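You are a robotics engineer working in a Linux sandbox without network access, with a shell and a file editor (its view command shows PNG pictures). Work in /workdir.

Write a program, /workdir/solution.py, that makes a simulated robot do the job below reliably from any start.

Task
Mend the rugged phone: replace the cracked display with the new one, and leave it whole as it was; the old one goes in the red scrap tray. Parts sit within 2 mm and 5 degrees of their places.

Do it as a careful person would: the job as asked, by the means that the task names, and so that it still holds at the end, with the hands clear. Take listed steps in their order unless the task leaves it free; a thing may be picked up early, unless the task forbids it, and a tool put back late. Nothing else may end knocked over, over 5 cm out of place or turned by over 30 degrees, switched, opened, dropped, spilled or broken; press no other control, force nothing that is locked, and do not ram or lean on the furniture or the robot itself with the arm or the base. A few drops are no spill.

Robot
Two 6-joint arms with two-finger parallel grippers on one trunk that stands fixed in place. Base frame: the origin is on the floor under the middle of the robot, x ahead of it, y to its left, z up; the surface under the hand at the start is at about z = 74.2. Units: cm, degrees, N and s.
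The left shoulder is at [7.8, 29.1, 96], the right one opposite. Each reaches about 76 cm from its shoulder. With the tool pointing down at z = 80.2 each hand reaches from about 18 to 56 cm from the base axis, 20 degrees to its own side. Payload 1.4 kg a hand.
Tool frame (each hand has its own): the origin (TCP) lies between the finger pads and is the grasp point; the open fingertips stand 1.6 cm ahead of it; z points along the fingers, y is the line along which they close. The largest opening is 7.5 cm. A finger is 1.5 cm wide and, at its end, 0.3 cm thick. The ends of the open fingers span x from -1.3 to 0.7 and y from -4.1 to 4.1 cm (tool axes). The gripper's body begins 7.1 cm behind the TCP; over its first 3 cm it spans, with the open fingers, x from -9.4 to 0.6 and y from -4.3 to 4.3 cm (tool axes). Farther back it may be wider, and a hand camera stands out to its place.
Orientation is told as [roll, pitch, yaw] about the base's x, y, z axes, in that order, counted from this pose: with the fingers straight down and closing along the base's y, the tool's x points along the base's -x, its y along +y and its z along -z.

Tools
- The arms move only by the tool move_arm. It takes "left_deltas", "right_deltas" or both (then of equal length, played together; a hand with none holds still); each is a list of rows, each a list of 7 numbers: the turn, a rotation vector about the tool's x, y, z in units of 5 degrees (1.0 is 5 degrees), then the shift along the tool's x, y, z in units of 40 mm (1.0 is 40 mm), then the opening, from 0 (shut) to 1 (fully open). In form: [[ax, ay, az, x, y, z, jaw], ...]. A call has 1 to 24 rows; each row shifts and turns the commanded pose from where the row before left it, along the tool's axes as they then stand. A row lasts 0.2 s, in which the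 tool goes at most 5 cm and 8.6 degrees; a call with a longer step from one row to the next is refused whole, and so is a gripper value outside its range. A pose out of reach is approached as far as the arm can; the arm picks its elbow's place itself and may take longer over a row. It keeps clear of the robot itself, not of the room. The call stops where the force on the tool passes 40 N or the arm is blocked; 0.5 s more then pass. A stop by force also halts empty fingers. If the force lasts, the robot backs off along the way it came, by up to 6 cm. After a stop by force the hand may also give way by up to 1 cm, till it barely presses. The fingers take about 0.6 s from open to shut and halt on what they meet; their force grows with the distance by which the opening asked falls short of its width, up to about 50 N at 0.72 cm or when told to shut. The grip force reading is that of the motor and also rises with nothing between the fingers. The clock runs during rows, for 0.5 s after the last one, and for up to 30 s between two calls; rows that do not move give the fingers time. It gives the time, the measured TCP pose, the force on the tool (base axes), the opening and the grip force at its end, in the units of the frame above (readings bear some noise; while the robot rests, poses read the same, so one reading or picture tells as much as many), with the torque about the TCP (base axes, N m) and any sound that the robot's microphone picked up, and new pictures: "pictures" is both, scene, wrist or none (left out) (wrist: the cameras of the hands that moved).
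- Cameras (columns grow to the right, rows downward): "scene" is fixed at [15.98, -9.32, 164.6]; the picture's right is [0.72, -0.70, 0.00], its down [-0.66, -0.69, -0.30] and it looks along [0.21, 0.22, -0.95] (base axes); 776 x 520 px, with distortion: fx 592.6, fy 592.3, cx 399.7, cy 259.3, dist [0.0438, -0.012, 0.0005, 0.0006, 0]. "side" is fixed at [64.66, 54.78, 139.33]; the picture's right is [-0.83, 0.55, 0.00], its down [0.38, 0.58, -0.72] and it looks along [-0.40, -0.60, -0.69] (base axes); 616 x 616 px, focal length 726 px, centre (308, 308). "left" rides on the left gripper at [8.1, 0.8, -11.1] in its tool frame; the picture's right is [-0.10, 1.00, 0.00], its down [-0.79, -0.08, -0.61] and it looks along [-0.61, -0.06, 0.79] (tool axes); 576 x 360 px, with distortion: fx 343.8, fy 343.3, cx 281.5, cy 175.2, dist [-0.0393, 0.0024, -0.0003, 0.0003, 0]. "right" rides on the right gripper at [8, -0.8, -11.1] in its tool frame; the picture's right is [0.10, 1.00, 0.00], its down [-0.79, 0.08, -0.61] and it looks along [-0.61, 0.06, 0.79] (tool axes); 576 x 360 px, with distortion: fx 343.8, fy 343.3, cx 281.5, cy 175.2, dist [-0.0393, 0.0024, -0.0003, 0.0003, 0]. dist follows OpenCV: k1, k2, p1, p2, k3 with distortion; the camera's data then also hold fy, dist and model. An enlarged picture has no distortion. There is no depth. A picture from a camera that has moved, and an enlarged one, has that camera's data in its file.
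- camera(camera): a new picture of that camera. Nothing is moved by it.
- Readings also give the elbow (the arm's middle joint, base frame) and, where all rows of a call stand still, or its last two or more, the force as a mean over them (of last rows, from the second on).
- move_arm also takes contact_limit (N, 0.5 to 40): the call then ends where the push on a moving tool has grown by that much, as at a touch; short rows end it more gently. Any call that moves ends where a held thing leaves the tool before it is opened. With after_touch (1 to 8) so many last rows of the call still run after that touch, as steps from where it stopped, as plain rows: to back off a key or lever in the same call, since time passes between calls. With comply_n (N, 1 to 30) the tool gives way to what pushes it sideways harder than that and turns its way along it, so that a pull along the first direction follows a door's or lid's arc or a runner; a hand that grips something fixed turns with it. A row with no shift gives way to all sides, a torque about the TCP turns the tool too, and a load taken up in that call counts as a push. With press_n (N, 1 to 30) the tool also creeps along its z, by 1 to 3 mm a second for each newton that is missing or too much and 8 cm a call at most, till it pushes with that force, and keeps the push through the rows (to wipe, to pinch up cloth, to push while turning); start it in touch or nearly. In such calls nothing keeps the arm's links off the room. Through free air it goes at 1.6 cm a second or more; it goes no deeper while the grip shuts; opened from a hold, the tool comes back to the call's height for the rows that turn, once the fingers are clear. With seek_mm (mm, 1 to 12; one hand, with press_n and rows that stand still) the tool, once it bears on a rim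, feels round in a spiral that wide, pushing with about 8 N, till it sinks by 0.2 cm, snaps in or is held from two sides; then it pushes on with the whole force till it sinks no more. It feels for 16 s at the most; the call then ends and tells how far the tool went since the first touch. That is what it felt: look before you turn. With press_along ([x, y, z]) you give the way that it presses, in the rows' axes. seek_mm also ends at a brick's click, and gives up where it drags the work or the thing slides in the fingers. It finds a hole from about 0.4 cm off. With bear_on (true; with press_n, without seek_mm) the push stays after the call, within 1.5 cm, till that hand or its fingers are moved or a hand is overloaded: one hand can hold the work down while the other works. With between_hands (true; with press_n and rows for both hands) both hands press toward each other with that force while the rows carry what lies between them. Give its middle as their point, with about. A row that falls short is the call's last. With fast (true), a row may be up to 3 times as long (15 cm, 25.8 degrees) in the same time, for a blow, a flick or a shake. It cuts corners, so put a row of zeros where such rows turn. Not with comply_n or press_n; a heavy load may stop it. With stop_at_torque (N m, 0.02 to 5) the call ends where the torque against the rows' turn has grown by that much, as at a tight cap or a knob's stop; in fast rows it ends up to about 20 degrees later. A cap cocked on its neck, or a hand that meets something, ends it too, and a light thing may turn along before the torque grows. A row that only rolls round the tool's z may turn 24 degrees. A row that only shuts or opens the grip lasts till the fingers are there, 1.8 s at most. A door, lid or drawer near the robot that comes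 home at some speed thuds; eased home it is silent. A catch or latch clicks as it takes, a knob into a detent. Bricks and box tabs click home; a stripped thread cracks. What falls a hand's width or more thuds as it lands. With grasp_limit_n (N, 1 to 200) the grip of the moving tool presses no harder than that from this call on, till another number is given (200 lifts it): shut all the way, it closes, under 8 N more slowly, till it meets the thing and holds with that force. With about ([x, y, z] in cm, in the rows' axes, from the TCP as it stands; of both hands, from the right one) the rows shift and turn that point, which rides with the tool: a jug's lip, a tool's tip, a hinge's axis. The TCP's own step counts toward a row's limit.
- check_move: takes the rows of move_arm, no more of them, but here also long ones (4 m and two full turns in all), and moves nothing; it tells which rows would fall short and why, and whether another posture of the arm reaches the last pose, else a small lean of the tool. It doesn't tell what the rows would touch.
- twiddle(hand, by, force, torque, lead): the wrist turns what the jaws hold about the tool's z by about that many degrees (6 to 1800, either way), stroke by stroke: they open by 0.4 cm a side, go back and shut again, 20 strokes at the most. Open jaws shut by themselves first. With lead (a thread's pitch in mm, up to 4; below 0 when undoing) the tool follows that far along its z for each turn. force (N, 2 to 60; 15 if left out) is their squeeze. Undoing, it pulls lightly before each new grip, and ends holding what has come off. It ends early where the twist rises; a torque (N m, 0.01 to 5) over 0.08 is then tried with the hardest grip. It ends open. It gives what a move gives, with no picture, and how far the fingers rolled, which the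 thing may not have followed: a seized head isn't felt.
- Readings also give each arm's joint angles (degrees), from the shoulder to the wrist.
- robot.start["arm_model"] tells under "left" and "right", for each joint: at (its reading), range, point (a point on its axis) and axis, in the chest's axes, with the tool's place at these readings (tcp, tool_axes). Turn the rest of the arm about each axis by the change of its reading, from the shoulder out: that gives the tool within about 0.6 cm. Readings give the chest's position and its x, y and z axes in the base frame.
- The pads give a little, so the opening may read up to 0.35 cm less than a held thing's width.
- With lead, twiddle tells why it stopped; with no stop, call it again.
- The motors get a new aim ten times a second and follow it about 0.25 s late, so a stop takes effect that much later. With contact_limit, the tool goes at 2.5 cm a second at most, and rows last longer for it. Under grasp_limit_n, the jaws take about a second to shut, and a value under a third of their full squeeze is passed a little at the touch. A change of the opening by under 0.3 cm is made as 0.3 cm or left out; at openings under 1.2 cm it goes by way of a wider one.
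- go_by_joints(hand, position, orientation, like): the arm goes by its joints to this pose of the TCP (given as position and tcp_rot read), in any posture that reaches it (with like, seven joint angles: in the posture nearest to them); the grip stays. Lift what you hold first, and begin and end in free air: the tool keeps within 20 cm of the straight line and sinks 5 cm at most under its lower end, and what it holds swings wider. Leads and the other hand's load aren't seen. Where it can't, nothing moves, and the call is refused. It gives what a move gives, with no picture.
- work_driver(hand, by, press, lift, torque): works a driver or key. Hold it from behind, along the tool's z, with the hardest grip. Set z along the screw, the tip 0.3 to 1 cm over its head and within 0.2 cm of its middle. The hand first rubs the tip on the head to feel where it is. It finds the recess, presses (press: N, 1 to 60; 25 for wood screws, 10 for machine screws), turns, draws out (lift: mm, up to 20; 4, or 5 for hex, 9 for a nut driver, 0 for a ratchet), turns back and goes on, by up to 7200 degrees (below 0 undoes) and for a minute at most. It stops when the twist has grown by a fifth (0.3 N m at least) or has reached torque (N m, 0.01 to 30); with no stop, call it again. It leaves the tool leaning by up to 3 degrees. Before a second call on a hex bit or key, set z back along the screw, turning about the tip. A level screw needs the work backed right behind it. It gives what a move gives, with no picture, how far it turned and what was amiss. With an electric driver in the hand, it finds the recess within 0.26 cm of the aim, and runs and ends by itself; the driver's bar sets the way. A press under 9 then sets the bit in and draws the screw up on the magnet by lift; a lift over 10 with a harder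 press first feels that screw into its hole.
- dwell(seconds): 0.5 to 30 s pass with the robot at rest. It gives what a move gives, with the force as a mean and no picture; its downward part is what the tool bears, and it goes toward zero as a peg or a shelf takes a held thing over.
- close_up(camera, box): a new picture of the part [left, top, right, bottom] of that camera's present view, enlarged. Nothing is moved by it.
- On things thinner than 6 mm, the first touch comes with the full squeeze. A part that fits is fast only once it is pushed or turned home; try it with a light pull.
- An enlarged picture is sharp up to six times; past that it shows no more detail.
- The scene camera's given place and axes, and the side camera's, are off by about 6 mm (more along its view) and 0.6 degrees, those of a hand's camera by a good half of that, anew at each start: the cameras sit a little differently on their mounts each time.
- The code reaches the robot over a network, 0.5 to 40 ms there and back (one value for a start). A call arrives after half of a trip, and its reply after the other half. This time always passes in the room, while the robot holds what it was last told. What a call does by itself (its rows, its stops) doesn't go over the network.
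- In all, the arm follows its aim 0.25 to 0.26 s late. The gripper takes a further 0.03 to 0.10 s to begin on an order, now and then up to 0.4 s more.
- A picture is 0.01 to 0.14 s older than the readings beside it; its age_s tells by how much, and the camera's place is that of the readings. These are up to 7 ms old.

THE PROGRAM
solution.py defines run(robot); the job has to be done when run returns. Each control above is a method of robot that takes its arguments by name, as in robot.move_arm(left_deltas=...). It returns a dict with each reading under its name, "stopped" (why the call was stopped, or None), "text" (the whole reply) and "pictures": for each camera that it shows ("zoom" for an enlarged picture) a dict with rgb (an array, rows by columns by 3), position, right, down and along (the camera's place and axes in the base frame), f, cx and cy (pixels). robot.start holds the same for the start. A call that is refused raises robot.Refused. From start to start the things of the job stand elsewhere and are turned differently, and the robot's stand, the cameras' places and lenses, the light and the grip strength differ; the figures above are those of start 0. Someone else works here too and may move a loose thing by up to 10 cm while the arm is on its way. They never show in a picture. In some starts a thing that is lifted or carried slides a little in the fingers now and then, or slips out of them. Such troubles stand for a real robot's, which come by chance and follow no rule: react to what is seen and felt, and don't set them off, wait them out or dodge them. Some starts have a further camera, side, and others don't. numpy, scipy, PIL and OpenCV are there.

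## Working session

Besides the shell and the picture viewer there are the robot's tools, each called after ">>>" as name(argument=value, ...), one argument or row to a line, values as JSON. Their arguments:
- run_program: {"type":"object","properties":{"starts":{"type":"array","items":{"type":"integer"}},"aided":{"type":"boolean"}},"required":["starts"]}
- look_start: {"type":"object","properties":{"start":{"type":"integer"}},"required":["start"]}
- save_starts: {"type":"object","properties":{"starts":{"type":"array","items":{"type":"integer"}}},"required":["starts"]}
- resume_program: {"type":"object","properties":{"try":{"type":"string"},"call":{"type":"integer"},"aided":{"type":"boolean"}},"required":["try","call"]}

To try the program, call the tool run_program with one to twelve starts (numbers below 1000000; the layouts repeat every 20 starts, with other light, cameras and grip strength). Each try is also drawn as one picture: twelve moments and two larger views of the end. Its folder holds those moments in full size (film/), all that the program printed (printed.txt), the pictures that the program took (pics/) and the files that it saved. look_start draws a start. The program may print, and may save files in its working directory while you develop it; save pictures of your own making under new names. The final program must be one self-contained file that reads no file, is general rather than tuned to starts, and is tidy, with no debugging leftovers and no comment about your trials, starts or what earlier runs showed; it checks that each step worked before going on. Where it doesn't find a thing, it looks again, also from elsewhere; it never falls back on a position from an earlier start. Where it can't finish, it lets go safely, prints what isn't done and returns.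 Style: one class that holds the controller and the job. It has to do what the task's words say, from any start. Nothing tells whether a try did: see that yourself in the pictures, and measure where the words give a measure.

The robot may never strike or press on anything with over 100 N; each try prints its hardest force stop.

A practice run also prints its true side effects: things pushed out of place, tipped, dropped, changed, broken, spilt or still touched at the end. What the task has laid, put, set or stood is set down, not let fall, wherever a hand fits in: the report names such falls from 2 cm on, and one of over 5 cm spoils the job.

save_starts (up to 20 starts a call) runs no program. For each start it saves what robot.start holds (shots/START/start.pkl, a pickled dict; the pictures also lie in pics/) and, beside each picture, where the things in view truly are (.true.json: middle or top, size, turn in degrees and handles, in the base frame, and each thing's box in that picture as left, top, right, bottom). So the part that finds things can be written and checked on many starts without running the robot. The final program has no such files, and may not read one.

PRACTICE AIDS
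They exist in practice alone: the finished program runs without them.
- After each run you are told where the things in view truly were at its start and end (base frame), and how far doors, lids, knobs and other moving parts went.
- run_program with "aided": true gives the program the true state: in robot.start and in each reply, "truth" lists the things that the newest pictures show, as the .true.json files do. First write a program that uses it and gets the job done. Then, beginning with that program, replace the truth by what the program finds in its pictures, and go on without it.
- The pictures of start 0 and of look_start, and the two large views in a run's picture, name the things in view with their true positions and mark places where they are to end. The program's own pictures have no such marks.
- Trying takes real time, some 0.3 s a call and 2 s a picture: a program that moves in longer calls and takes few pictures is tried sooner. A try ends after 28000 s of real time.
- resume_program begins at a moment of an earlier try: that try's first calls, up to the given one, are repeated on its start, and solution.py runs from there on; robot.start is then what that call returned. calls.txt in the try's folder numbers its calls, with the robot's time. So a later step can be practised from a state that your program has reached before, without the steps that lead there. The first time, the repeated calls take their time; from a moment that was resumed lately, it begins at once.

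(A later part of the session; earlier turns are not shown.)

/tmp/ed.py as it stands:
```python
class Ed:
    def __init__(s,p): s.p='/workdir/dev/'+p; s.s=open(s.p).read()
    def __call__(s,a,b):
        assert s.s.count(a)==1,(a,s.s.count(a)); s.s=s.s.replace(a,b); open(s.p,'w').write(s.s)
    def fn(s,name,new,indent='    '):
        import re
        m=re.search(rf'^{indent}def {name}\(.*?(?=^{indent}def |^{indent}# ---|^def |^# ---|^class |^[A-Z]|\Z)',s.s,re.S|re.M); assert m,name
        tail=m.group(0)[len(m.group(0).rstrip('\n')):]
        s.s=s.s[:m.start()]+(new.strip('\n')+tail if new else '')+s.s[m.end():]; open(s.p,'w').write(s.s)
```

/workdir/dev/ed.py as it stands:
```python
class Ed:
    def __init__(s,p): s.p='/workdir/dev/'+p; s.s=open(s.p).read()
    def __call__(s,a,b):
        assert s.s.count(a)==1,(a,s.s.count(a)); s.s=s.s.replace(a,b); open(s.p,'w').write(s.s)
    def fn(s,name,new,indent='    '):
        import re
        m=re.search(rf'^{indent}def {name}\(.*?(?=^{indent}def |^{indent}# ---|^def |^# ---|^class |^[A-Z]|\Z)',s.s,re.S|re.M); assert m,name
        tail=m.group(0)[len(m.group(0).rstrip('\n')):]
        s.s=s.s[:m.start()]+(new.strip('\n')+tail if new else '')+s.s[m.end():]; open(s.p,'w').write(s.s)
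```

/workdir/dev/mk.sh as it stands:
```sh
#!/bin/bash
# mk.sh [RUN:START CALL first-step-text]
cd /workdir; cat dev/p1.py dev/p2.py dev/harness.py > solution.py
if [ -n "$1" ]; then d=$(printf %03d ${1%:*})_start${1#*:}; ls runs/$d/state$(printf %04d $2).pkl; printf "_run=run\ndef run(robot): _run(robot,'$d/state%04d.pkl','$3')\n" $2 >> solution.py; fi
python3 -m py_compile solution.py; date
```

```bash
cd /workdir/dev; sed -i -E 's/^def (finger_room|measure_hold|see_fit|feel)\(self/    def \1(self/' p2.py; sed -i "s/(new.strip('\\\\n')+tail if new else '')/(indent+new.strip()+tail if new else '')/" ed.py; cat ed.py | tail -2; diff p2_055.py p2.py | head -150; cd ..; dev/mk.sh
```

```text
        tail=m.group(0)[len(m.group(0).rstrip('\n')):]
        s.s=s.s[:m.start()]+(indent+new.strip()+tail if new else '')+s.s[m.end():]; open(s.p,'w').write(s.s)
13,15c13,15
<                perch=.33, sway=(.2, .1, .2, .3, .3, 1), looks=[bracket_shape(), bracket_shape(True)])
< DISPLAY = dict(size=(5.65, 2.5, .5), opening=6.3, tips=.27, along=-3, view=LONG_VIEW, entry=.12, play=(.05, .07, .065, .8),
<                perch=.13, mark=-4.5, sway=(.1, .1, .005, .05, .05, 1), looks=[display_shape(), display_shape(4.95), display_shape(5.195)])
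---
>                perch=(.3, .33), sway=(.2, .1, .2, .3, .3, 1), looks=[bracket_shape(), bracket_shape(True)])
> DISPLAY = dict(size=(5.65, 2.5, .5), opening=6.3, tips=.3, along=-3, view=LONG_VIEW, entry=.12, play=(.05, .07, .065, .8),
>                perch=(.4, .13), mark=-4.5, sway=(.1, .1, .005, .05, .05, 1), looks=[display_shape(), display_shape(4.95), display_shape(5.195)])
26c26
<     'cracked display': dict(DISPLAY, seat=pose([-.01, 0, 2.43]), tips=.23),
---
>     'cracked display': dict(DISPLAY, seat=pose([-.01, 0, 2.43]), tips=.25),
45a46
> STILL = np.full(6, 1e-4)
120c121
<         self.felt = None                                                    # the held part's line of sight, once felt
---
>         self.felt = False                                                   # whether the held part's height was felt
173,176d173
<     def sight(self, name):
<         """The line from the left camera to a held part, in the tool's axes."""
<         return (self.things[name]['pose'] @ mark_of(name) - inv(self.in_camera['left']))[:3, 3]
< 
381,384c378,381
<     def finger_room(self, name, grasp):
<         """How far the ends of the fingers stay above whatever lies beside a part."""
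<         ends = [hand_pieces('left', opening)[:2] for opening in (width_of(name) + .6, width_of(name))]
<         points = apply(self.where(name) @ grasp, np.reshape(ends, (-1, 3)))
---
>     def finger_room(self, name, T):
>         """How far the ends of the fingers at T stay above whatever lies beside a part."""
>         ends = [hand_pieces('left', opening)[:2] for opening in (width_of(name) + .6, width_of(name) + .1)]
>         points = apply(T, np.reshape(ends, (-1, 3)))
391c388
<         for lean in range(0, 31, 5):
---
>         for lean in range(-20, 31, 5):
394c391
<             options.append((grasp, max(min(bend, 58) - .3 * lean, 0)))
---
>             options.append((grasp, max(min(bend, 58) - max(.3 * lean, -lean), 0)))
537c534
<             return (self.locate(view, [name], np.full(6, 1e-3), least=.4)
---
>             return (self.locate(view, [name], STILL, least=.4)
655c652
<         room = self.finger_room(name, grasp) if stray else 0
---
>         room = self.finger_room(name, over(0)) if stray else 0
715c712
<         options = [(merit + 100 * min(self.finger_room(name, grasp), 0) * stray - 2 * rank, grasp)
---
>         options = [(merit + 100 * min(self.finger_room(name, T @ grasp), 0) * stray - 2 * rank, grasp)
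721a719,720
>         if self.things[name]['on'] == 'bench':
>             self.astray.add(name)
810c809
<         return self.match(view, ['body'] + self.on('body'), dict(body=np.full(6, 1e-3)), least=.75)
---
>         return self.match(view, ['body'] + self.on('body'), dict(body=STILL), least=.75)
845c844
<         self.felt = None
---
>         self.felt = False
847,848c846,847
<         if not (self.match(view, [name], {name: [.2, .05, .2, 1, .5, .5]}, .4, .65)
<                 or self.match(view, [name], {name: [.5, .1, .5, 2, 8, 1]}, 1.2)):
---
>         if not (self.match(view, [name], {name: [.2, .05, .2, .3, .3, .3]}, .4, .65)
>                 or self.match(view, [name], {name: [.5, .1, .5, 1, 8, 1]}, 1.2)):
852,863c851,856
<         """See the phone and the part that is held over it. A picture tells little of how far off the part is,
<         so that stays as it was felt, unless the part has slid in the fingers."""
<         view, held = self.see_phone('left', PARTS[name]['view'], search), self.things[name]
<         held['shape'], before, distance = PARTS[name]['looks'][:2][-1], held['pose'], np.linalg.norm(self.sight(name))
<         if (not self.match(view, [name], {name: [.06, .02, .06, .5, .5, .3]}, least=.7)
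<                 or np.abs(gap(held['pose'], before) / [.08, .08, .08, 1, 1, 1]).max() > 1):
<             self.match(view, [name], {name: [.4, .05, .4, 1, 5, 1]}, .8, .75)
<         if self.felt is not None:
<             line = self.sight(name)
<             held['pose'] = pose(line * (distance / np.linalg.norm(line) - 1)) @ held['pose']
<             if np.linalg.norm(self.sight(name) - self.felt) > .1:
<                 self.felt = None
---
>         """See the phone, and whether the part that is held over it has slid in the fingers."""
>         view = self.see_phone('left', PARTS[name]['view'], search)
>         self.things[name]['shape'] = PARTS[name]['looks'][:2][-1]
>         kept, pivot = self.match(view, [name], {name: STILL}, least=0), 5 if PARTS[name]['size'][0] > 1 else .5
>         if kept < .75 and self.match(view, [name], {name: [.4, .05, .4, .5, pivot, .5]}, .8, max(.75, kept + .2)):
>             self.felt = False
866,870c859,861
<         """Rest the held part beside its seat, on the pegs or on a rail, whose height tells how far off it is."""
<         def off_seat():
<             return self.off_seat(name) - [0, 0, PARTS[name]['perch'], 0, 0, 0]
< 
<         self.lower('left', self.align(name, (0, .3), 2 * FINE) + PARTS[name]['perch'] - .3)
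---
>         """A picture tells little of how far off the held part is: rest it beside its seat, on the pegs or on a rail."""
>         aside, height = PARTS[name]['perch']
>         self.lower('left', self.align(name, (0, aside), 2 * FINE) + height - .3)
872,874c863,866
<         held, line = self.things[name], self.sight(name)
<         held['pose'] = pose(-line * off_seat()[2] / (inv(self.seat(name)) @ self.tool('left'))[2, :3].dot(line)) @ held['pose']
<         self.felt = self.sight(name)
---
>         eye, part = self.tool('left') @ inv(self.in_camera['left']), self.where(name)
>         line = (part @ mark_of(name) - eye)[:3, 3]
>         self.things[name]['pose'] = inv(self.tool('left')) @ pose(line * (height - self.off_seat(name)[2]) / line[2]) @ part
>         self.felt = True
898,899c890,892
<         for shift in ((0, 0), (0, 0), (.07, 0), (-.07, 0), (0, -.06), (0, .06), (.14, 0), (-.14, 0)):
<             if (self.hook_on if 'bumper' in name else self.set_in)(name, np.add(shift, (sum(brackets) / 2, 0))):
---
>         for steps in ((0, 0), (0, 0), (1, 0), (-1, 0), (0, -1), (0, 1), (2, 0), (-2, 0)):
>             shift = np.multiply(steps, min(.07, .7 * part['play'][0])) + [sum(brackets) / 2, 0]
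>             if (self.hook_on if 'bumper' in name else self.set_in)(name, shift):
905,906c898,899
<         """Lower a part until it rests, and see whether that is in its seat."""
<         if 'perch' in PARTS[name] and self.felt is None:
---
>         """Lower a part until it or the fingers rest, and see whether it is in its seat."""
>         if 'perch' in PARTS[name] and not self.felt:
910c903,904
<         return self.sits(name) and (self.felt is not None or 'perch' not in PARTS[name])
---
>         held_up = max(0, -self.finger_room(name, self.seat(name) @ inv(self.things[name]['pose'])))
>         return self.sits(name, held_up) and (self.felt or 'perch' not in PARTS[name])
922c916
<     def sits(self, name):
---
>     def sits(self, name, held_up=0):
924c918
<         return ([abs(x), abs(y), z, abs(yaw)] < np.multiply(PARTS[name]['play'], 1 + self.misfits / 5)).all()
---
>         return ([abs(x), abs(y), z - held_up, abs(yaw)] < np.multiply(PARTS[name]['play'], 1 + self.misfits / 5)).all()
1026c1020
<         if recheck or name in self.astray:
---
>         if recheck or name in self.astray or name in self.on('left'):
1038d1031
<             self.felt = None
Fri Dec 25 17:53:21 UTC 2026
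```

>>> run_program(
  starts=[85,86,87,88],
  aided=true,
)

```text
start 85: the program ran to its end; ended at 789 s after 591 calls; force stops 0; side effects: none; picture: runs/057_start85/film.png
truly, at the start (base frame, cm): rugged phone body middle [38.0, 9.5, 76.3], turned -90.0 degrees; new display middle [41.6, 26.4, 75.5], turned -97.0 degrees; phone bezel middle [38.0, 9.5, 77.0], turned -90.0 degrees; orange bumper middle [44.6, 9.5, 77.1], turned -90.0 degrees; grey bumper middle [31.3, 9.5, 77.1], turned -90.0 degrees; cracked display middle [38.0, 9.5, 76.8], turned -90.0 degrees; scrap top [38.0, -13.0, 74.6], turned -90.0 degrees; screen rest middle [41.6, 26.4, 74.7], turned -100.0 degrees; red scrap tray middle [38.0, -13.0, 75.4], turned -90.0 degrees; leaflet middle [61.2, 7.4, 87.5], turned -85.0 degrees; purple cloth middle [36.8, -38.2, 75.5], its own corners [[40.0, -31.5, 74.2], [33.8, -36.9, 74.1], [31.2, -48.6, 74.1], [47.6, -37.1, 74.1]], 25% lying open
truly, at the end (base frame, cm): rugged phone body middle [38.0, 9.5, 76.3], turned -90.0 degrees; new display middle [38.0, 9.5, 76.8], turned -90.0 degrees; phone bezel middle [38.0, 9.5, 77.0], turned -90.0 degrees; orange bumper middle [44.7, 9.5, 77.1], turned -90.0 degrees; grey bumper middle [31.4, 9.5, 77.1], turned -90.0 degrees; cracked display middle [38.1, -13.1, 74.8], turned -90.0 degrees; scrap top [38.0, -13.0, 74.6], turned -90.0 degrees; purple cloth middle [36.8, -38.2, 75.5], its own corners [[40.0, -31.5, 74.2], [33.8, -36.9, 74.1], [31.2, -48.6, 74.1], [47.6, -37.1, 74.1]], 25% lying open; screen rest middle [41.6, 26.4, 74.7], turned -100.0 degrees; red scrap tray middle [38.0, -13.0, 75.4], turned -90.0 degrees
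0 ok ; 6 ok ; 10 right ok ; 16 left ok ; 23 ok ; 27 grey bumper ok ; 85 orange bumper ok ; 135 bezel ok ; 186 near bracket ok ; 213 far bracket ok ; 243 cracked display ok ; 277 new display ok ; 314 far bracket ok ; 359 near bracket ok ; 406 bezel ok ; 455 orange bumper ok ; Trouble: the grey bumper was not where it had been.
503 grey bumper ok 1; 586 ok ; The phone is mended.
calls 591 t 789.0

start 86: the program ran to its end; ended at 764 s after 637 calls; force stops 1, the hardest at 40 N; side effects: none; picture: runs/057_start86/film.png
truly, at the start (base frame, cm): rugged phone body middle [38.0, 9.5, 76.3], turned -90.0 degrees; new display middle [26.9, 19.8, 75.5], turned -70.0 degrees; phone bezel middle [38.0, 9.5, 77.0], turned -90.0 degrees; orange bumper middle [44.6, 9.5, 77.1], turned -90.0 degrees; grey bumper middle [31.4, 9.5, 77.1], turned -90.0 degrees; cracked display middle [38.0, 9.5, 76.8], turned -90.0 degrees; scrap top [38.0, -13.0, 74.6], turned -90.0 degrees; screen rest middle [26.9, 19.8, 74.7], turned -73.0 degrees; red scrap tray middle [38.0, -13.0, 75.4], turned -90.0 degrees; leaflet middle [63.8, 4.9, 87.5], turned -89.0 degrees; purple cloth middle [36.8, -38.2, 75.5], its own corners [[40.0, -31.5, 74.2], [33.7, -36.9, 74.1], [31.2, -48.6, 74.1], [47.6, -37.1, 74.1]], 25% lying open
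truly, at the end (base frame, cm): rugged phone body middle [38.0, 9.5, 76.3], turned -90.0 degrees; new display middle [38.1, 9.5, 76.8], turned -90.0 degrees; display bracket middle [44.1, 9.5, 76.9], turned -89.0 degrees; display bracket middle [32.1, 9.5, 76.9], turned -90.0 degrees; phone bezel middle [38.0, 9.5, 77.0], turned -90.0 degrees; orange bumper middle [44.7, 9.5, 77.1], turned -90.0 degrees; grey bumper middle [31.4, 9.5, 77.1], turned -91.0 degrees; cracked display middle [37.8, -13.1, 74.8], turned -90.0 degrees; scrap top [38.0, -13.0, 74.6], turned -90.0 degrees; purple cloth middle [36.8, -38.2, 75.5], its own corners [[40.0, -31.5, 74.2], [33.7, -36.9, 74.1], [31.2, -48.6, 74.1], [47.6, -37.1, 74.1]], 25% lying open; screen rest middle [26.9, 19.8, 74.7], turned -73.0 degrees; red scrap tray middle [38.0, -13.0, 75.4], turned -90.0 degrees
0 ok ; 6 ok ; 10 right ok ; 16 left ok ; 23 ok ; 27 grey bumper ok ; 81 orange bumper ok ; 131 bezel ok ; 190 near bracket ok ; 223 far bracket ok ; 280 cracked display ok ; 313 new display ok ; 368 far bracket ok ; Trouble: stopped in row 3 (left hand): the force on the tool passed its limit at 40 N (the readings are from after the stop); the commanded pose is now the measured one.
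424 near bracket ok 1; 496 bezel ok ; 545 orange bumper ok ; 592 grey bumper ok ; 632 ok ; The phone is mended.
calls 637 t 764.0

start 87: the program ran to its end; ended at 986 s after 964 calls; force stops 0; side effects: none; picture: runs/057_start87/film.png
truly, at the start (base frame, cm): rugged phone body middle [48.0, 4.5, 76.3], turned -90.0 degrees; new display middle [45.5, 20.0, 75.5], turned -59.0 degrees; phone bezel middle [48.0, 4.5, 77.0], turned -90.0 degrees; orange bumper middle [54.6, 4.5, 77.1], turned -90.0 degrees; grey bumper middle [41.4, 4.5, 77.1], turned -90.0 degrees; cracked display middle [48.0, 4.5, 76.8], turned -90.0 degrees; scrap top [48.0, -18.0, 74.6], turned -90.0 degrees; screen rest middle [45.5, 20.0, 74.7], turned -62.0 degrees; red scrap tray middle [48.0, -18.0, 75.4], turned -90.0 degrees; purple cloth middle [46.8, -43.2, 75.5], its own corners [[50.0, -36.5, 74.2], [43.7, -41.9, 74.1], [41.2, -53.6, 74.1], [57.6, -42.1, 74.1]], 25% lying open; leaflet middle [72.8, 1.8, 87.5], turned -104.0 degrees
truly, at the end (base frame, cm): rugged phone body middle [48.0, 4.5, 76.3], turned -90.0 degrees; new display middle [47.9, 4.5, 76.8], turned -90.0 degrees; display bracket middle [51.1, 30.0, 74.4], turned -89.0 degrees; display bracket middle [35.1, 7.8, 74.4], turned -90.0 degrees; phone bezel middle [38.6, 29.3, 74.5], turned -90.0 degrees; orange bumper middle [55.1, 29.3, 74.9], turned -89.0 degrees; grey bumper middle [34.7, 15.5, 74.9], turned -90.0 degrees; cracked display middle [47.6, -18.2, 74.8], turned -91.0 degrees; scrap top [48.1, -18.0, 74.6], turned -90.0 degrees; purple cloth middle [46.8, -43.2, 75.5], its own corners [[50.0, -36.5, 74.2], [43.7, -41.9, 74.1], [41.2, -53.6, 74.1], [57.6, -42.1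, 74.1]], 25% lying open; red scrap tray middle [48.1, -18.0, 75.4], turned -90.0 degrees; screen rest middle [45.5, 20.0, 74.7], turned -62.0 degrees
0 ok ; 6 ok ; 10 right ok ; 16 left ok ; 23 ok ; 31 grey bumper ok ; 85 orange bumper ok ; 135 bezel ok ; 198 near bracket ok ; 230 far bracket ok ; 257 cracked display ok ; Trouble: the left arm cannot reach that far.
Trouble: the new display does not go into its seat.
Trouble: the left arm cannot reach that far.
Trouble: the left arm cannot reach that far.
Trouble: the left arm cannot reach that far.
Trouble: stopped in row 7 (left hand): the held thing left the tool; the commanded pose is now the measured one.
Trouble: the left arm cannot reach that far.
Trouble: the left arm cannot reach that far.
Trouble: the left arm cannot reach that far.
295 new display FAILED 8; 959 ok ; Not done: fit the new display, fit the far bracket, fit the near bracket, fit the bezel, fit the orange bumper, fit the grey bumper.
calls 964 t 986.0

start 88: the program ran to its end; ended at 757 s after 579 calls; force stops 0; side effects: none; picture: runs/057_start88/film.png
truly, at the start (base frame, cm): rugged phone body middle [38.0, 14.5, 76.3], turned -90.0 degrees; new display middle [39.9, 35.6, 75.5], turned -52.0 degrees; phone bezel middle [38.0, 14.5, 77.0], turned -90.0 degrees; orange bumper middle [44.6, 14.5, 77.1], turned -90.0 degrees; grey bumper middle [31.4, 14.5, 77.1], turned -90.0 degrees; cracked display middle [38.0, 14.5, 76.8], turned -90.0 degrees; scrap top [38.0, -8.0, 74.6], turned -90.0 degrees; red scrap tray middle [38.0, -8.0, 75.4], turned -90.0 degrees; screen rest middle [39.9, 35.6, 74.7], turned -55.0 degrees; leaflet middle [63.0, 27.1, 87.5], turned -97.0 degrees; purple cloth middle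 [36.8, -33.2, 75.5], its own corners [[40.0, -26.5, 74.2], [33.7, -31.9, 74.1], [31.2, -43.6, 74.1], [47.6, -32.1, 74.1]], 25% lying open
truly, at the end (base frame, cm): rugged phone body middle [38.0, 14.5, 76.3], turned -90.0 degrees; new display middle [37.9, 14.5, 76.8], turned -90.0 degrees; display bracket middle [43.9, 14.6, 76.9], turned -90.0 degrees; phone bezel middle [38.0, 14.5, 77.0], turned -90.0 degrees; orange bumper middle [44.6, 14.5, 77.1], turned -90.0 degrees; grey bumper middle [31.3, 14.5, 77.1], turned -90.0 degrees; cracked display middle [38.3, -8.2, 74.8], turned -90.0 degrees; scrap top [38.0, -8.0, 74.6], turned -90.0 degrees; purple cloth middle [36.8, -33.2, 75.5], its own corners [[40.0, -26.5, 74.2], [33.7, -31.9, 74.1], [31.2, -43.6, 74.1], [47.6, -32.1, 74.1]], 25% lying open; screen rest middle [39.9, 35.6, 74.7], turned -55.0 degrees; red scrap tray middle [38.0, -8.0, 75.4], turned -90.0 degrees; leaflet middle [64.4, 27.0, 87.5], turned -96.0 degrees
0 ok ; 6 ok ; 10 right ok ; 16 left ok ; 23 ok ; 31 grey bumper ok ; 84 orange bumper ok ; 138 bezel ok ; 189 near bracket ok ; 216 far bracket ok ; 242 cracked display ok ; 269 new display ok ; Trouble: the far bracket does not sit in its seat.
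Trouble: the left arm cannot reach that far.
305 far bracket ok 2; 416 near bracket ok ; 453 bezel ok ; 498 orange bumper ok ; 537 grey bumper ok ; 574 ok ; The phone is mended.
calls 579 t 756.5
```

```bash
cd /workdir; for s in 85 86 88; do echo "#### $s"; grep -v " see " runs/057_start$s/dev.txt | grep -E "sits|feel|measure_hold|grasp|TROUBLE|HEARD|press|STOP|REACH|lose|lay" | sed -n '/new display/,$p' | cut -c1-160; done
```

```text
#### 85
[10]   seek new display [41.77 25.2  75.3  -6.9 ] tilt [0. 0.]
[59]   grasp grey bumper w=6.53 lean 19 held [-0.04  0.    0.02 -0.63 -0.1  -0.  ]
[63] HEARD pop
[85]   lay grey bumper [32.4  32.8  74.2   0.38] -> [31.7  32.57 74.05  1.58]
[111]   grasp orange bumper w=6.57 lean 0 held [-0.04  0.   -0.04  0.5  -0.29 -0.  ]
[118] HEARD pop
[135]   lay orange bumper [29.4  23.2  74.2   0.38] -> [28.81 23.29 74.03  0.31]
[160]   grasp bezel w=5.94 lean 0 held [-0.13 -0.   -0.03 -0.04  0.08 -0.  ]
[168] HEARD pop
[186]   lay bezel [31.2  -2.   74.2   0.38] -> [31.24 -1.85 74.19  0.23]
[201]   grasp near bracket w=4.29 lean 0 held [ 0.1   0.    0.04 -0.48 -0.44  0.  ]
[213]   lay near bracket [27.   31.6  74.2   0.38] -> [26.1  31.32 74.02  1.13]
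[226]   grasp far bracket w=4.29 lean 0 held [-0.22  0.   -0.03 -0.09  0.27 -0.  ]
[243]   lay far bracket [39.6  17.8  74.2   0.38] -> [39.6  17.74 74.16  0.38]
[243] ===== scrap cracked display t=466
[261]   grasp cracked display w=4.92 lean 10 held [ 0.03 -0.   -0.06  0.1   0.05  0.  ]
[274]   lay cracked display [ 38.52 -14.46  74.39   0.44] -> [ 38.51 -14.53  74.55   0.24]
[277] =====  new display t=507
[293]   grasp new display w=4.92 lean 0 held [-0.01  0.    0.01 -0.22 -0.35  0.  ]
[295]   measure_hold new display [-2.97  0.02  1.92]
[301]   align new display (0, 0.4) -> [0.01 0.27]
[302]   lower new display [-0.05  0.3   0.05 -0.27 -0.21 -0.32]
[303]   feel new display [-0.09  0.33  0.13 -0.25 -0.31 -0.49] hold [-2.93  0.02  1.85] TRUE [37.8, 9.9, 77.0] [76.7, 77.3] t1
[305]   align new display [0. 0.] -> [ 0.06 -0.01]
[306]   lower new display [-0.03  0.05 -0.05  0.02  0.03  0.32]
[307]   sits new display True [ 0.02 -0.03 -0.02 -0.16  0.02  0.31] [0] TRUE [37.9, 9.6, 76.8] [76.6, 77.1] t0
[311]   sits new display True [ 0.01 -0.03 -0.   -0.   -0.    0.24] [] TRUE [37.9, 9.6, 76.8] [76.6, 77.1] t0
[314]   sits new display True [-0.03 -0.02 -0.   -0.    0.    0.27] [] TRUE [37.9, 9.6, 76.8] [76.6, 77.1] t0
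[335]   grasp far bracket w=4.29 lean -0 held [ 0.25  0.   -0.03 -0.04 -0.36  0.  ]
[337]   measure_hold far bracket [-0.22  0.01  1.72]
[348]   feel far bracket [-0.03  0.3   0.33  0.51 -0.41 -0.23] hold [-0.21  0.01  1.65] TRUE [43.9, 9.8, 77.3] [77.1, 77.4] t0
[355]   sits far bracket True [-0.06  0.03  0.29 -0.04  0.14  0.11] [0.31] TRUE [43.9, 9.6, 77.2] [77.0, 77.4] t1
[359]   sits far bracket True [-0.05  0.01  0.01 -0.01  0.    0.17] [] TRUE [43.9, 9.6, 76.9] [76.7, 77.1] t0
[385]   grasp near bracket w=4.29 lean 0 held [ 0.28  0.   -0.08  0.23 -0.3   0.  ]
[387]   measure_hold near bracket [-0.34 -0.01  1.78]
[396]   feel near bracket [-0.14  0.25  0.33  0.05  0.06 -0.16] hold [-0.27  0.    1.67] TRUE [31.8, 9.8, 77.3] [77.0, 77.5] t1
[402]   sits near bracket True [-0.02  0.05  0.02  0.12  0.36  0.41] [0] TRUE [31.9, 9.6, 77.0] [76.7, 77.2] t1
[406]   sits near bracket True [-0.02  0.04 -0.02  0.01  0.   -0.05] [] TRUE [31.9, 9.6, 76.9] [76.7, 77.1] t0
[419]   grasp bezel w=5.91 lean -0 held [-0.   -0.   -0.05  0.01  0.15  0.  ]
[421]   measure_hold bezel [-3.99 -0.    1.77]
[434]   sits bezel True [ 0.06 -0.01  0.14 -0.11 -0.66  0.37] [0] TRUE [38.0, 9.5, 77.1] [76.7, 77.5] t0
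[438]   sits bezel True [-0.02 -0.01  0.12 -0.2   0.27  0.34] [] TRUE [38.0, 9.5, 77.1] [76.7, 77.4] t0
[452] HEARD snap
[453]   press bezel True [-0.02 -0.01  0.12 -0.2   0.27  0.34]
[455]   sits bezel True [ 0. -0.  0. -0. -0.  0.] [] TRUE [38.0, 9.5, 77.0] [76.6, 77.3] t0
[470]   grasp orange bumper w=6.34 lean 0 held [ 0.06  0.   -0.02  0.02 -0.13 -0.  ]
[472]   measure_hold orange bumper [-0.06  0.01  2.17]
[498] HEARD snap
[499]   press orange bumper True [ 0.04 -0.02 -0.16  0.11 -0.67 -0.25]
[503]   sits orange bumper True [ 0. -0.  0.  0.  0. -0.] [] TRUE [44.6, 9.5, 77.1] [76.4, 77.9] t0
[508]   lose grey bumper [31.7  32.57 74.2   1.58]
[508] TROUBLE in expect the grey bumper was not where it had been
[530]   grasp grey bumper w=6.34 lean 1 held [-0.12  0.    0.16 -0.49  0.15 -0.  ]
[543]   lay grey bumper [29.4  23.2  74.2   0.38] -> [28.98 23.25 74.09  0.94]
[558]   grasp grey bumper w=6.34 lean -0 held [-0.13 -0.   -0.05  0.    0.59 -0.  ]
[560]   measure_hold grey bumper [0.16 0.   2.15]
[581] HEARD snap
[582]   press grey bumper True [ 0.12  0.01 -0.   -0.04 -0.02 -0.16]
[586]   sits grey bumper True [ 0.  0.  0.  0.  0. -0.] [] TRUE [31.4, 9.5, 77.1] [76.4, 77.9] t0
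#### 86
[10]   seek new display [26.43 18.53 75.3  20.06] tilt [0. 0.]
[58]   grasp grey bumper w=6.55 lean 19 held [ 0.07  0.    0.08 -0.72 -0.58 -0.  ]
[63] HEARD pop
[81]   lay grey bumper [40.2 19.  74.2  0.4] -> [39.81 19.15 74.19 -0.42]
[107]   grasp orange bumper w=6.55 lean 3 held [-0.08  0.   -0.04  0.36 -0.03  0.  ]
[114] HEARD pop
[131]   lay orange bumper [44.4 19.  74.2  0.4] -> [44.19 19.06 74.13 -0.02]
[165]   grasp bezel w=5.96 lean 0 held [ 0.02  0.   -0.01  0.92 -0.53 -0.  ]
[172] HEARD pop
[190]   lay bezel [37.2 29.8 74.2  0.4] -> [37.06 30.08 74.27  0.21]
[211]   grasp near bracket w=4.3 lean 0 held [-0.05  0.   -0.11 -0.43 -0.22  0.  ]
[223]   lay near bracket [27.  -3.8 74.2  0.4] -> [26.86 -3.65 74.15  1.06]
[267]   grasp far bracket w=4.44 lean 0 held [-0.16  0.   -0.43 -0.39  0.57  0.  ]
[280]   lay far bracket [31.2 -1.4 74.2  0.4] -> [32.01 -1.32 74.31  1.19]
[280] ===== scrap cracked display t=434
[297]   grasp cracked display w=4.9 lean 10 held [ 0.12 -0.    0.03  0.19 -0.14 -0.  ]
[310]   lay cracked display [ 37.85 -14.25  74.34   0.32] -> [ 37.52 -14.33  74.5    0.46]
[313] =====  new display t=478
[333]   grasp new display w=4.9 lean -10 held [-0.07  0.    0.02 -0.42 -0.39  0.  ]
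[335]   measure_hold new display [-2.99  0.01  1.44]
[345]   align new display (0, 0.4) -> [0.12 0.36]
[346]   lower new display [-0.01  0.44 -0.05  0.37 -0.4   0.04]
[347]   feel new display [ 0.02  0.4   0.13  0.47 -0.6   0.07] hold [-2.95  0.01  1.36] TRUE [38.0, 9.9, 77.0] [76.7, 77.2] t1
[352]   align new display [0. 0.] -> [-0.02 -0.05]
[353]   lower new display [-0.12 -0.04  0.06 -0.72  0.4   0.22]
[354]   sits new display False [-0.07 -0.09  0.13 -0.77  0.31  0.23] [0] TRUE [38.0, 9.4, 76.9] [76.6, 77.2] t1
[359]   align new display [0. 0.] -> [ 0.01 -0.  ]
[360]   lower new display [-0.09  0.06  0.    0.43  0.02 -0.27]
[361]   sits new display True [-0.03  0.05  0.04  0.51 -0.09 -0.28] [0] TRUE [38.0, 9.5, 76.8] [76.6, 77.1] t1
[365]   sits new display True [-0.02  0.01 -0.   -0.   -0.    0.04] [] TRUE [38.0, 9.5, 76.8] [76.6, 77.1] t0
[368]   sits new display True [-0.05  0.01 -0.    0.   -0.   -0.02] [] TRUE [38.0, 9.5, 76.8] [76.6, 77.1] t0
[396]   grasp far bracket w=4.3 lean -0 held [ 0.32  0.   -0.05 -0.03 -0.62  0.  ]
[398]   measure_hold far bracket [-0.22  0.    1.73]
[406]   feel far bracket [-0.06  0.3   0.33 -0.    0.09 -0.07] hold [-0.22  0.    1.78] TRUE [44.0, 9.8, 77.2] [77.1, 77.4] t1
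[420]   sits far bracket True [-0.05  0.01  0.17 -0.29  0.73  0.28] [0.19] TRUE [43.9, 9.5, 77.1] [76.9, 77.3] t0
[424]   sits far bracket True [-0.1  -0.02 -0.01  0.04  0.01 -0.77] [] TRUE [43.9, 9.5, 76.9] [76.7, 77.1] t0
[432] STOPPED stopped in row 3 (left hand): the force on the tool passed its limit at 40 N (the readings are from after the stop); the commanded pose is now the
[434] TROUBLE in command stopped in row 3 (left hand): the force on the tool passed its limit at 40 N (the readings are from after the stop); the commanded pose
[453]   grasp near bracket w=4.3 lean -0 held [-0.06 -0.   -0.05  0.07  0.24 -0.  ]
[455]   measure_hold near bracket [ 0.07 -0.    1.77]
[463]   feel near bracket [-0.2   0.24  0.33 -0.42  0.58 -0.03] hold [ 0.11 -0.    1.65] TRUE [31.7, 9.8, 77.3] [77.1, 77.5] t1
[469]   sits near bracket False [ 0.01  0.03  0.29 -0.33  0.19 -0.01] [0] TRUE [32.0, 9.6, 77.2] [77.0, 77.4] t1
[477]   sits near bracket False [ 0.02  0.01  0.29 -0.23  0.17  0.34] [0] TRUE [32.0, 9.6, 77.2] [77.0, 77.4] t1
[487]   sits near bracket False [ 0.1  -0.05  0.29  0.21  0.07  0.41] [0] TRUE [32.0, 9.5, 77.2] [77.0, 77.4] t0
[492]   sits near bracket True [-0.02  0.04  0.01 -0.12 -0.18 -0.11] [0] TRUE [31.9, 9.6, 76.9] [76.7, 77.1] t1
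[496]   sits near bracket True [-0.05  0.04 -0.02  0.03  0.01 -0.59] [] TRUE [31.9, 9.6, 76.9] [76.7, 77.1] t0
[514]   grasp bezel w=5.93 lean 1 held [ 0.03 -0.    0.05 -0.02  0.04 -0.  ]
[516]   measure_hold bezel [-4.02 -0.02  1.79]
[524]   sits bezel True [-0.04  0.01  0.12  0.16 -0.46 -0.33] [0] TRUE [37.9, 9.5, 77.1] [76.7, 77.5] t0
[528]   sits bezel True [-0.04  0.01  0.11 -0.08  0.27 -0.34] [] TRUE [37.9, 9.5, 77.1] [76.7, 77.4] t0
[542] HEARD snap
[543]   press bezel True [-0.04  0.01  0.11 -0.08  0.27 -0.34]
[545]   sits bezel True [-0. -0. -0.  0.  0. -0.] [] TRUE [38.0, 9.5, 77.0] [76.6, 77.3] t0
[560]   grasp orange bumper w=6.35 lean 0 held [ 0.09  0.    0.04  0.14 -0.03 -0.  ]
[562]   measure_hold orange bumper [-0.09  0.    2.05]
[587] HEARD snap
[588]   press orange bumper True [ 0.04 -0.02 -0.21 -0.16 -0.56  0.14]
[592]   sits orange bumper True [-0.  0. -0. -0. -0.  0.] [] TRUE [44.6, 9.5, 77.1] [76.4, 77.9] t0
[607]   grasp grey bumper w=6.35 lean 0 held [ 0.03  0.    0.02  0.07  0.03 -0.  ]
[609]   measure_hold grey bumper [ 0.01 -0.    2.01]
[627] HEARD snap
[628]   press grey bumper True [ 0.07 -0.05  0.06 -0.05  0.27 -0.1 ]
[632]   sits grey bumper True [ 0. -0.  0.  0.  0. -0.] [] TRUE [31.4, 9.5, 77.1] [76.4, 77.9] t0
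#### 88
[10]   seek new display [38.91 34.12 75.3  37.8 ] tilt [0. 0.]
[62]   grasp grey bumper w=6.55 lean 18 held [ 0.04 -0.   -0.07 -0.03  0.08 -0.  ]
[66] HEARD pop
[84]   lay grey bumper [32.4 23.8 74.2  0.5] -> [31.79 23.92 74.15  0.65]
[113]   grasp orange bumper w=6.55 lean 1 held [-0.01  0.   -0.06  0.25  0.27 -0.  ]
[121] HEARD pop
[138]   lay orange bumper [27.6 28.  74.2  0.5] -> [26.93 27.99 74.12  0.31]
[163]   grasp bezel w=5.96 lean 0 held [ 0.02 -0.    0.11 -0.05 -0.04  0.  ]
[171] HEARD pop
[189]   lay bezel [31.2  2.8 74.2  0.5] -> [31.15  2.98 74.34  0.29]
[204]   grasp near bracket w=4.3 lean 0 held [ 0.09 -0.   -0.04 -0.15 -0.24  0.  ]
[216]   lay near bracket [28.2 36.4 74.2  0.5] -> [27.86 36.1  74.12  0.79]
[229]   grasp far bracket w=4.3 lean 0 held [-0.03  0.   -0.05 -0.02  0.23  0.  ]
[242]   lay far bracket [40.2 24.4 74.2  0.5] -> [40.13 24.39 74.12  0.46]
[242] ===== scrap cracked display t=417
[257]   grasp cracked display w=4.9 lean 5 held [ 0.01  0.    0.01 -0.18 -0.39 -0.  ]
[269]   lay cracked display [37.74 -9.13 74.84  0.27] -> [37.67 -9.25 75.05  0.35]
[269] =====  new display t=447
[283]   grasp new display w=4.9 lean 0 held [-0.02  0.    0.05  0.12 -0.08 -0.  ]
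[285]   measure_hold new display [-2.95  0.02  1.84]
[291]   align new display (0, 0.4) -> [-0.03  0.36]
[292]   lower new display [-0.07  0.38  0.07  0.24 -0.29 -0.28]
[293]   feel new display [-0.07  0.4   0.13  0.2  -0.31 -0.21] hold [-2.93  0.02  1.8 ] TRUE [37.9, 14.9, 77.0] [76.7, 77.3] t1
[296]   align new display [0. 0.] -> [ 0.06 -0.07]
[297]   lower new display [-0.05 -0.02 -0.03 -0.23  0.47  0.25]
[298]   sits new display True [-0.01 -0.03 -0.   -0.28  0.52  0.21] [0] TRUE [38.0, 14.5, 76.8] [76.6, 77.1] t0
[302]   sits new display True [-0.01 -0.03 -0.    0.   -0.    0.18] [] TRUE [38.0, 14.5, 76.8] [76.6, 77.1] t0
[305]   sits new display True [-0.04 -0.02 -0.    0.    0.    0.17] [] TRUE [38.0, 14.5, 76.8] [76.6, 77.1] t0
[325]   grasp far bracket w=4.3 lean -0 held [ 0.24 -0.   -0.03  0.01 -0.3  -0.  ]
[327]   measure_hold far bracket [-0.19  0.    1.75]
[338]   feel far bracket [ 0.08  0.3   0.33  0.7  -0.36 -0.12] hold [-0.26 -0.    1.82] TRUE [44.0, 14.8, 77.4] [77.2, 77.6] t0
[343]   sits far bracket True [-0.06  0.04  0.17  0.07  0.27  0.18] [0.15] TRUE [43.9, 14.6, 77.3] [77.1, 77.4] t0
[347]   sits far bracket False [-0.17  0.04  0.07 -0.   -0.02 -0.06] [] TRUE [43.8, 14.6, 77.1] [76.7, 77.5] t26
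[347] TROUBLE in check_seat the far bracket does not sit in its seat
[363]   grasp far bracket w=4.3 lean -0 held [-0.18  0.   -0.04 -0.09  0.99  0.  ]
[367]   measure_hold far bracket [0.18 0.   1.57]
[367] TROUBLE in glide the left arm cannot reach that far
[380]   lay far bracket [40.2 24.4 74.2  0.5] -> [41.51 24.16 74.59 -2.43]
[391]   grasp far bracket w=4.3 lean -0 held [-0.14  0.   -0.06  0.22  0.35  0.  ]
[393]   measure_hold far bracket [ 0.12 -0.    1.7 ]
[402]   feel far bracket [-0.05  0.22  0.33  0.01 -0.24 -0.3 ] hold [0.15 0.   1.65] TRUE [44.0, 14.8, 77.3] [77.1, 77.5] t1
[412]   sits far bracket True [-0.02  0.02  0.18 -0.34  0.13 -0.17] [0] TRUE [44.0, 14.6, 77.1] [76.9, 77.3] t1
[416]   sits far bracket True [-0.03  0.03  0.01  0.02 -0.01 -0.38] [] TRUE [44.0, 14.6, 76.9] [76.7, 77.1] t0
[434]   grasp near bracket w=4.3 lean 0 held [ 0.18 -0.   -0.02  0.05 -0.43  0.  ]
[436]   measure_hold near bracket [-0.26  0.    1.74]
[444]   feel near bracket [-0.09  0.23  0.33 -0.26 -0.3  -0.3 ] hold [-0.23  0.01  1.64] TRUE [31.9, 14.8, 77.3] [77.1, 77.5] t1
[449]   sits near bracket True [-0.02  0.06  0.01 -0.01  0.65  0.34] [0] TRUE [32.0, 14.6, 76.9] [76.7, 77.1] t1
[453]   sits near bracket True [-0.04  0.05 -0.03  0.    0.    0.06] [] TRUE [32.0, 14.6, 76.9] [76.7, 77.1] t0
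[469]   grasp bezel w=5.92 lean 0 held [-0.22  0.   -0.07 -0.23  0.7   0.  ]
[471]   measure_hold bezel [-3.73  0.    1.77]
[479]   sits bezel True [-0.06  0.02  0.12  0.17  0.03  0.13] [0] TRUE [37.9, 14.6, 77.1] [76.7, 77.4] t0
[483]   sits bezel True [-0.05  0.01  0.12 -0.06  0.42  0.09] [] TRUE [37.9, 14.6, 77.1] [76.7, 77.4] t0
[495] HEARD snap
[496]   press bezel True [-0.05  0.01  0.12 -0.06  0.42  0.09]
[498]   sits bezel True [ 0. -0.  0. -0. -0.  0.] [] TRUE [38.0, 14.5, 77.0] [76.6, 77.3] t0
[513]   grasp orange bumper w=6.34 lean 0 held [ 0.03 -0.    0.04 -0.02  0.09 -0.  ]
[515]   measure_hold orange bumper [-0.02  0.    2.06]
[532] HEARD snap
[533]   press orange bumper True [ 0.16 -0.07 -0.04 -0.23 -0.73 -0.01]
[537]   sits orange bumper True [ 0. -0.  0.  0.  0. -0.] [] TRUE [44.6, 14.5, 77.1] [76.4, 77.9] t0
[551]   grasp grey bumper w=6.32 lean 0 held [-0.13  0.   -0.08 -0.24  0.07  0.  ]
[553]   measure_hold grey bumper [ 0.15 -0.    2.16]
[569] HEARD snap
[570]   press grey bumper True [ 0.09 -0.    0.01  0.15  0.05 -0.1 ]
[574]   sits grey bumper True [-0.  0. -0.  0. -0. -0.] [] TRUE [31.3, 14.5, 77.1] [76.4, 77.9] t0
```

```bash
cd /workdir; grep -v " see " runs/057_start87/dev.txt | sed -n '/=====  new display/,$p' | grep -v -E "lower" | cut -c1-160 | head -90
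```

```text
[295] =====  new display t=431
[307]   grasp new display w=4.9 lean 5 held [ 0.02  0.   -0.    0.3  -0.52  0.  ]
[309]   measure_hold new display [-2.9   0.01  2.13]
[318]   align new display (0, 0.4) -> [-0.02  0.45]
[320]   feel new display [-0.04  0.44  0.13  0.66 -0.39  0.07] hold [-2.89  0.01  2.1 ] TRUE [47.9, 5.0, 77.0] [76.7, 77.3] t1
[323]   align new display [0. 0.] -> [-0.02  0.01]
[325]   sits new display True [-0.02  0.01  0.06 -0.23  0.62 -0.1 ] [0] TRUE [47.9, 4.5, 76.9] [76.6, 77.2] t1
[329]   sits new display True [-0.01  0.02 -0.    0.    0.   -0.07] [] TRUE [47.9, 4.5, 76.8] [76.6, 77.1] t0
[329] TROUBLE in glide the left arm cannot reach that far
[349]   grasp new display w=4.9 lean 5 held [-0.17  0.   -0.06 -1.02  1.   -0.  ]
[354]   measure_hold new display [-2.69 -0.02  2.28]
[360]   align new display (0, 0.4) -> [-0.03  0.26]
[362]   feel new display [ 0.08  0.18  0.13 -0.11 -0.05 -0.23] hold [-2.67 -0.02  2.25] TRUE [48.0, 4.7, 77.0] [76.7, 77.2] t0
[368]   align new display [0. 0.] -> [ 0.06 -0.03]
[370]   sits new display False [ 0.04 -0.01  0.16  0.61 -1.5  -0.26] [0] TRUE [47.9, 4.5, 77.0] [76.6, 77.4] t2
[375]   align new display (0, 0.4) -> [0.1  0.36]
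[377]   feel new display [ 0.13  0.38  0.13  0.56 -0.71 -0.11] hold [-2.79 -0.02  2.07] TRUE [48.0, 4.9, 77.0] [76.6, 77.3] t1
[395]   align new display [0. 0.] -> [ 0.07 -0.03]
[397]   sits new display False [ 0.05 -0.03  0.08  0.65 -1.36 -0.25] [0] TRUE [48.0, 4.5, 76.9] [76.6, 77.3] t2
[404]   align new display (0, 0.4) -> [-0.04  0.42]
[406]   feel new display [ 0.01  0.43  0.13  0.76 -0.52 -0.29] hold [-2.79 -0.04  1.92] TRUE [47.9, 4.9, 77.0] [76.6, 77.4] t2
[408]   align new display [0.03 0.  ] -> [0.03 0.03]
[410]   sits new display False [ 0.02  0.02  0.1   0.15 -0.09  0.25] [0] TRUE [47.9, 4.6, 77.0] [76.6, 77.3] t1
[419]   align new display [-0.03  0.  ] -> [ 0.01 -0.01]
[421]   sits new display False [-0.07  0.02  0.07 -0.06  0.22 -0.26] [0] TRUE [47.8, 4.6, 76.9] [76.6, 77.3] t1
[423]   align new display [ 0.   -0.03] -> [0.02 0.02]
[425]   sits new display False [0.02 0.01 0.14 0.12 0.01 0.37] [0] TRUE [47.9, 4.6, 77.0] [76.7, 77.3] t1
[429]   align new display [0.   0.03] -> [0.06 0.07]
[431]   sits new display False [ 0.04  0.12  0.03  0.36 -2.79  0.1 ] [0] TRUE [47.9, 4.7, 76.9] [76.6, 77.2] t1
[433]   align new display (0, 0.4) -> [-0.03  0.26]
[435]   feel new display [ 0.13  0.23  0.13 -0.14 -0.86 -0.16] hold [-2.89 -0.05  1.94] TRUE [48.0, 4.8, 77.1] [76.7, 77.6] t2
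[453]   align new display [0.07 0.  ] -> [ 0.13 -0.05]
[455]   sits new display True [ 0.02  0.01  0.01 -0.31  0.46 -0.03] [0] TRUE [48.0, 4.6, 76.9] [76.6, 77.1] t1
[458]   align new display (0, 0.4) -> [-0.09  0.35]
[460]   feel new display [-0.12  0.34  0.13  0.18  0.18 -0.05] hold [-2.78 -0.04  1.77] TRUE [47.8, 4.9, 77.0] [76.7, 77.3] t1
[494]   align new display [-0.07  0.  ] -> [-0.13  0.03]
[496]   sits new display False [-0.12  0.02  0.15 -0.84  0.34 -0.11] [0] TRUE [47.8, 4.6, 77.0] [76.8, 77.3] t0
[496] TROUBLE in fit the new display does not go into its seat
[510]   lay new display [34.2  -9.2  74.2   0.55] -> [33.91 -8.91 74.46  1.03]
[522]   grasp new display w=4.9 lean 6 held [ 0.06  0.   -0.11 -0.18 -0.23 -0.  ]
[524]   measure_hold new display [-2.95 -0.02  2.25]
[532]   align new display (0, 0.4) -> [-0.03  0.35]
[534]   feel new display [-0.05  0.35  0.13  0.21 -0.07  0.09] hold [-2.93 -0.02  2.21] TRUE [47.9, 4.9, 77.0] [76.7, 77.2] t0
[572]   align new display [0. 0.] -> [-0.02  0.02]
[574]   sits new display False [-0.1   0.02  0.09  0.39 -0.58 -0.18] [0] TRUE [47.8, 4.5, 76.9] [76.6, 77.3] t1
[577]   align new display (0, 0.4) -> [-0.06  0.35]
[579]   feel new display [-0.07  0.36  0.13  0.11 -0.18 -0.19] hold [-3.01 -0.02  1.99] TRUE [47.9, 4.9, 77.0] [76.7, 77.3] t1
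[584]   align new display [0. 0.] -> [ 0.05 -0.02]
[586]   sits new display True [-0.02 -0.01  0.08 -0.49  0.58 -0.07] [0] TRUE [47.9, 4.5, 76.9] [76.6, 77.2] t1
[590]   sits new display True [ 0.01  0.   -0.    0.   -0.   -0.12] [] TRUE [48.0, 4.5, 76.8] [76.6, 77.1] t0
[590] TROUBLE in glide the left arm cannot reach that far
[604]   grasp new display w=4.9 lean 5 held [ 0.02 -0.   -0.09 -0.03 -0.03 -0.  ]
[608]   measure_hold new display [-2.97  0.01  2.26]
[619]   align new display (0, 0.4) -> [0.05 0.48]
[621]   feel new display [-0.07  0.52  0.13  0.09 -0.24 -0.09] hold [-2.98  0.01  2.  ] TRUE [47.9, 5.0, 77.0] [76.7, 77.2] t0
[626]   align new display [0. 0.] -> [-0.02 -0.04]
[628]   sits new display True [-0.02 -0.02  0.01 -0.53  0.62  0.12] [0] TRUE [47.9, 4.5, 76.8] [76.6, 77.1] t0
[632]   sits new display True [-0.01 -0.01 -0.    0.   -0.   -0.04] [] TRUE [47.9, 4.5, 76.8] [76.6, 77.1] t0
[632] TROUBLE in glide the left arm cannot reach that far
[646]   grasp new display w=4.9 lean 5 held [ 0.03 -0.   -0.13  0.08  0.12  0.  ]
[650]   measure_hold new display [-2.95  0.01  2.29]
[655]   align new display (0, 0.4) -> [-0.07  0.38]
[657]   feel new display [-0.07  0.39  0.13  0.18  0.04 -0.39] hold [-2.94  0.01  2.26] TRUE [47.9, 4.9, 77.0] [76.8, 77.2] t0
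[664]   align new display [0. 0.] -> [ 0.01 -0.06]
[666]   sits new display True [ 0.04 -0.04 -0.01 -0.49 -0.64 -0.08] [0] TRUE [47.9, 4.5, 76.9] [76.6, 77.2] t1
[672]   align new display (0, 0.4) -> [-0.01  0.37]
[674]   feel new display [-0.04  0.4   0.13  0.84 -0.47 -0.04] hold [-2.95  0.01  2.18] TRUE [47.9, 4.9, 77.0] [76.7, 77.2] t1
[678]   align new display [0. 0.] -> [ 0.01 -0.  ]
[680]   sits new display True [ 0.   -0.    0.06  0.02 -0.14  0.36] [0] TRUE [47.9, 4.5, 76.9] [76.6, 77.1] t0
[684]   sits new display True [-0.01  0.   -0.   -0.   -0.    0.08] [] TRUE [47.9, 4.5, 76.8] [76.6, 77.1] t0
[684] TROUBLE in glide the left arm cannot reach that far
[702]   grip w=5.24
[712]   grasp new display w=4.9 lean 5 held [-0.11  0.   -0.17  0.12  0.35  0.  ]
[716]   measure_hold new display [-2.84 -0.01  2.31]
[717] STOPPED stopped in row 7 (left hand): the held thing left the tool; the commanded pose is now the measured one
[719] TROUBLE in command stopped in row 7 (left hand): the held thing left the tool; the commanded pose is now the measured one
[719]   lose new display [39.45 -4.47 74.2   0.72]
[726]    TRUTH new display [37.2, -4.6, 74.4] yaw -83.0 tilt 0
[726]   seek new display [38.13 -5.62 74.33  8.2 ] tilt [ 0.21 -1.22]
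[749]   grasp new display w=4.9 lean -1 held [-0.16 -0.    0.09  0.31  0.37 -0.  ]
[761]   lay new display [34.2  -9.2  74.2   0.55] -> [34.16 -9.12 74.68  0.14]
[773]   grasp new display w=4.9 lean 6 held [ 0.1  -0.    0.09  0.56 -0.78  0.  ]
[775]   measure_hold new display [-2.99 -0.01  2.15]
[780]   align new display (0, 0.4) -> [-0.08  0.43]
[782]   feel new display [-0.11  0.46  0.13 -0.03 -0.24 -0.  ] hold [-2.97 -0.01  2.11] TRUE [47.8, 5.0, 77.0] [76.8, 77.2] t0
[793]   align new display [0. 0.] -> [-0.   -0.04]
[795]   sits new display False [-0.05 -0.03  0.13 -0.43  0.55 -0.1 ] [0] TRUE [47.8, 4.4, 77.0] [76.6, 77.3] t1
[797]   align new display (0, 0.4) -> [-0.    0.35]
[799]   feel new display [-0.08  0.39  0.13  0.07 -0.01  0.13] hold [-3.02  0.01  2.  ] TRUE [47.8, 4.9, 77.0] [76.7, 77.2] t0
[805]   align new display [0. 0.] -> [-0.05  0.03]
```

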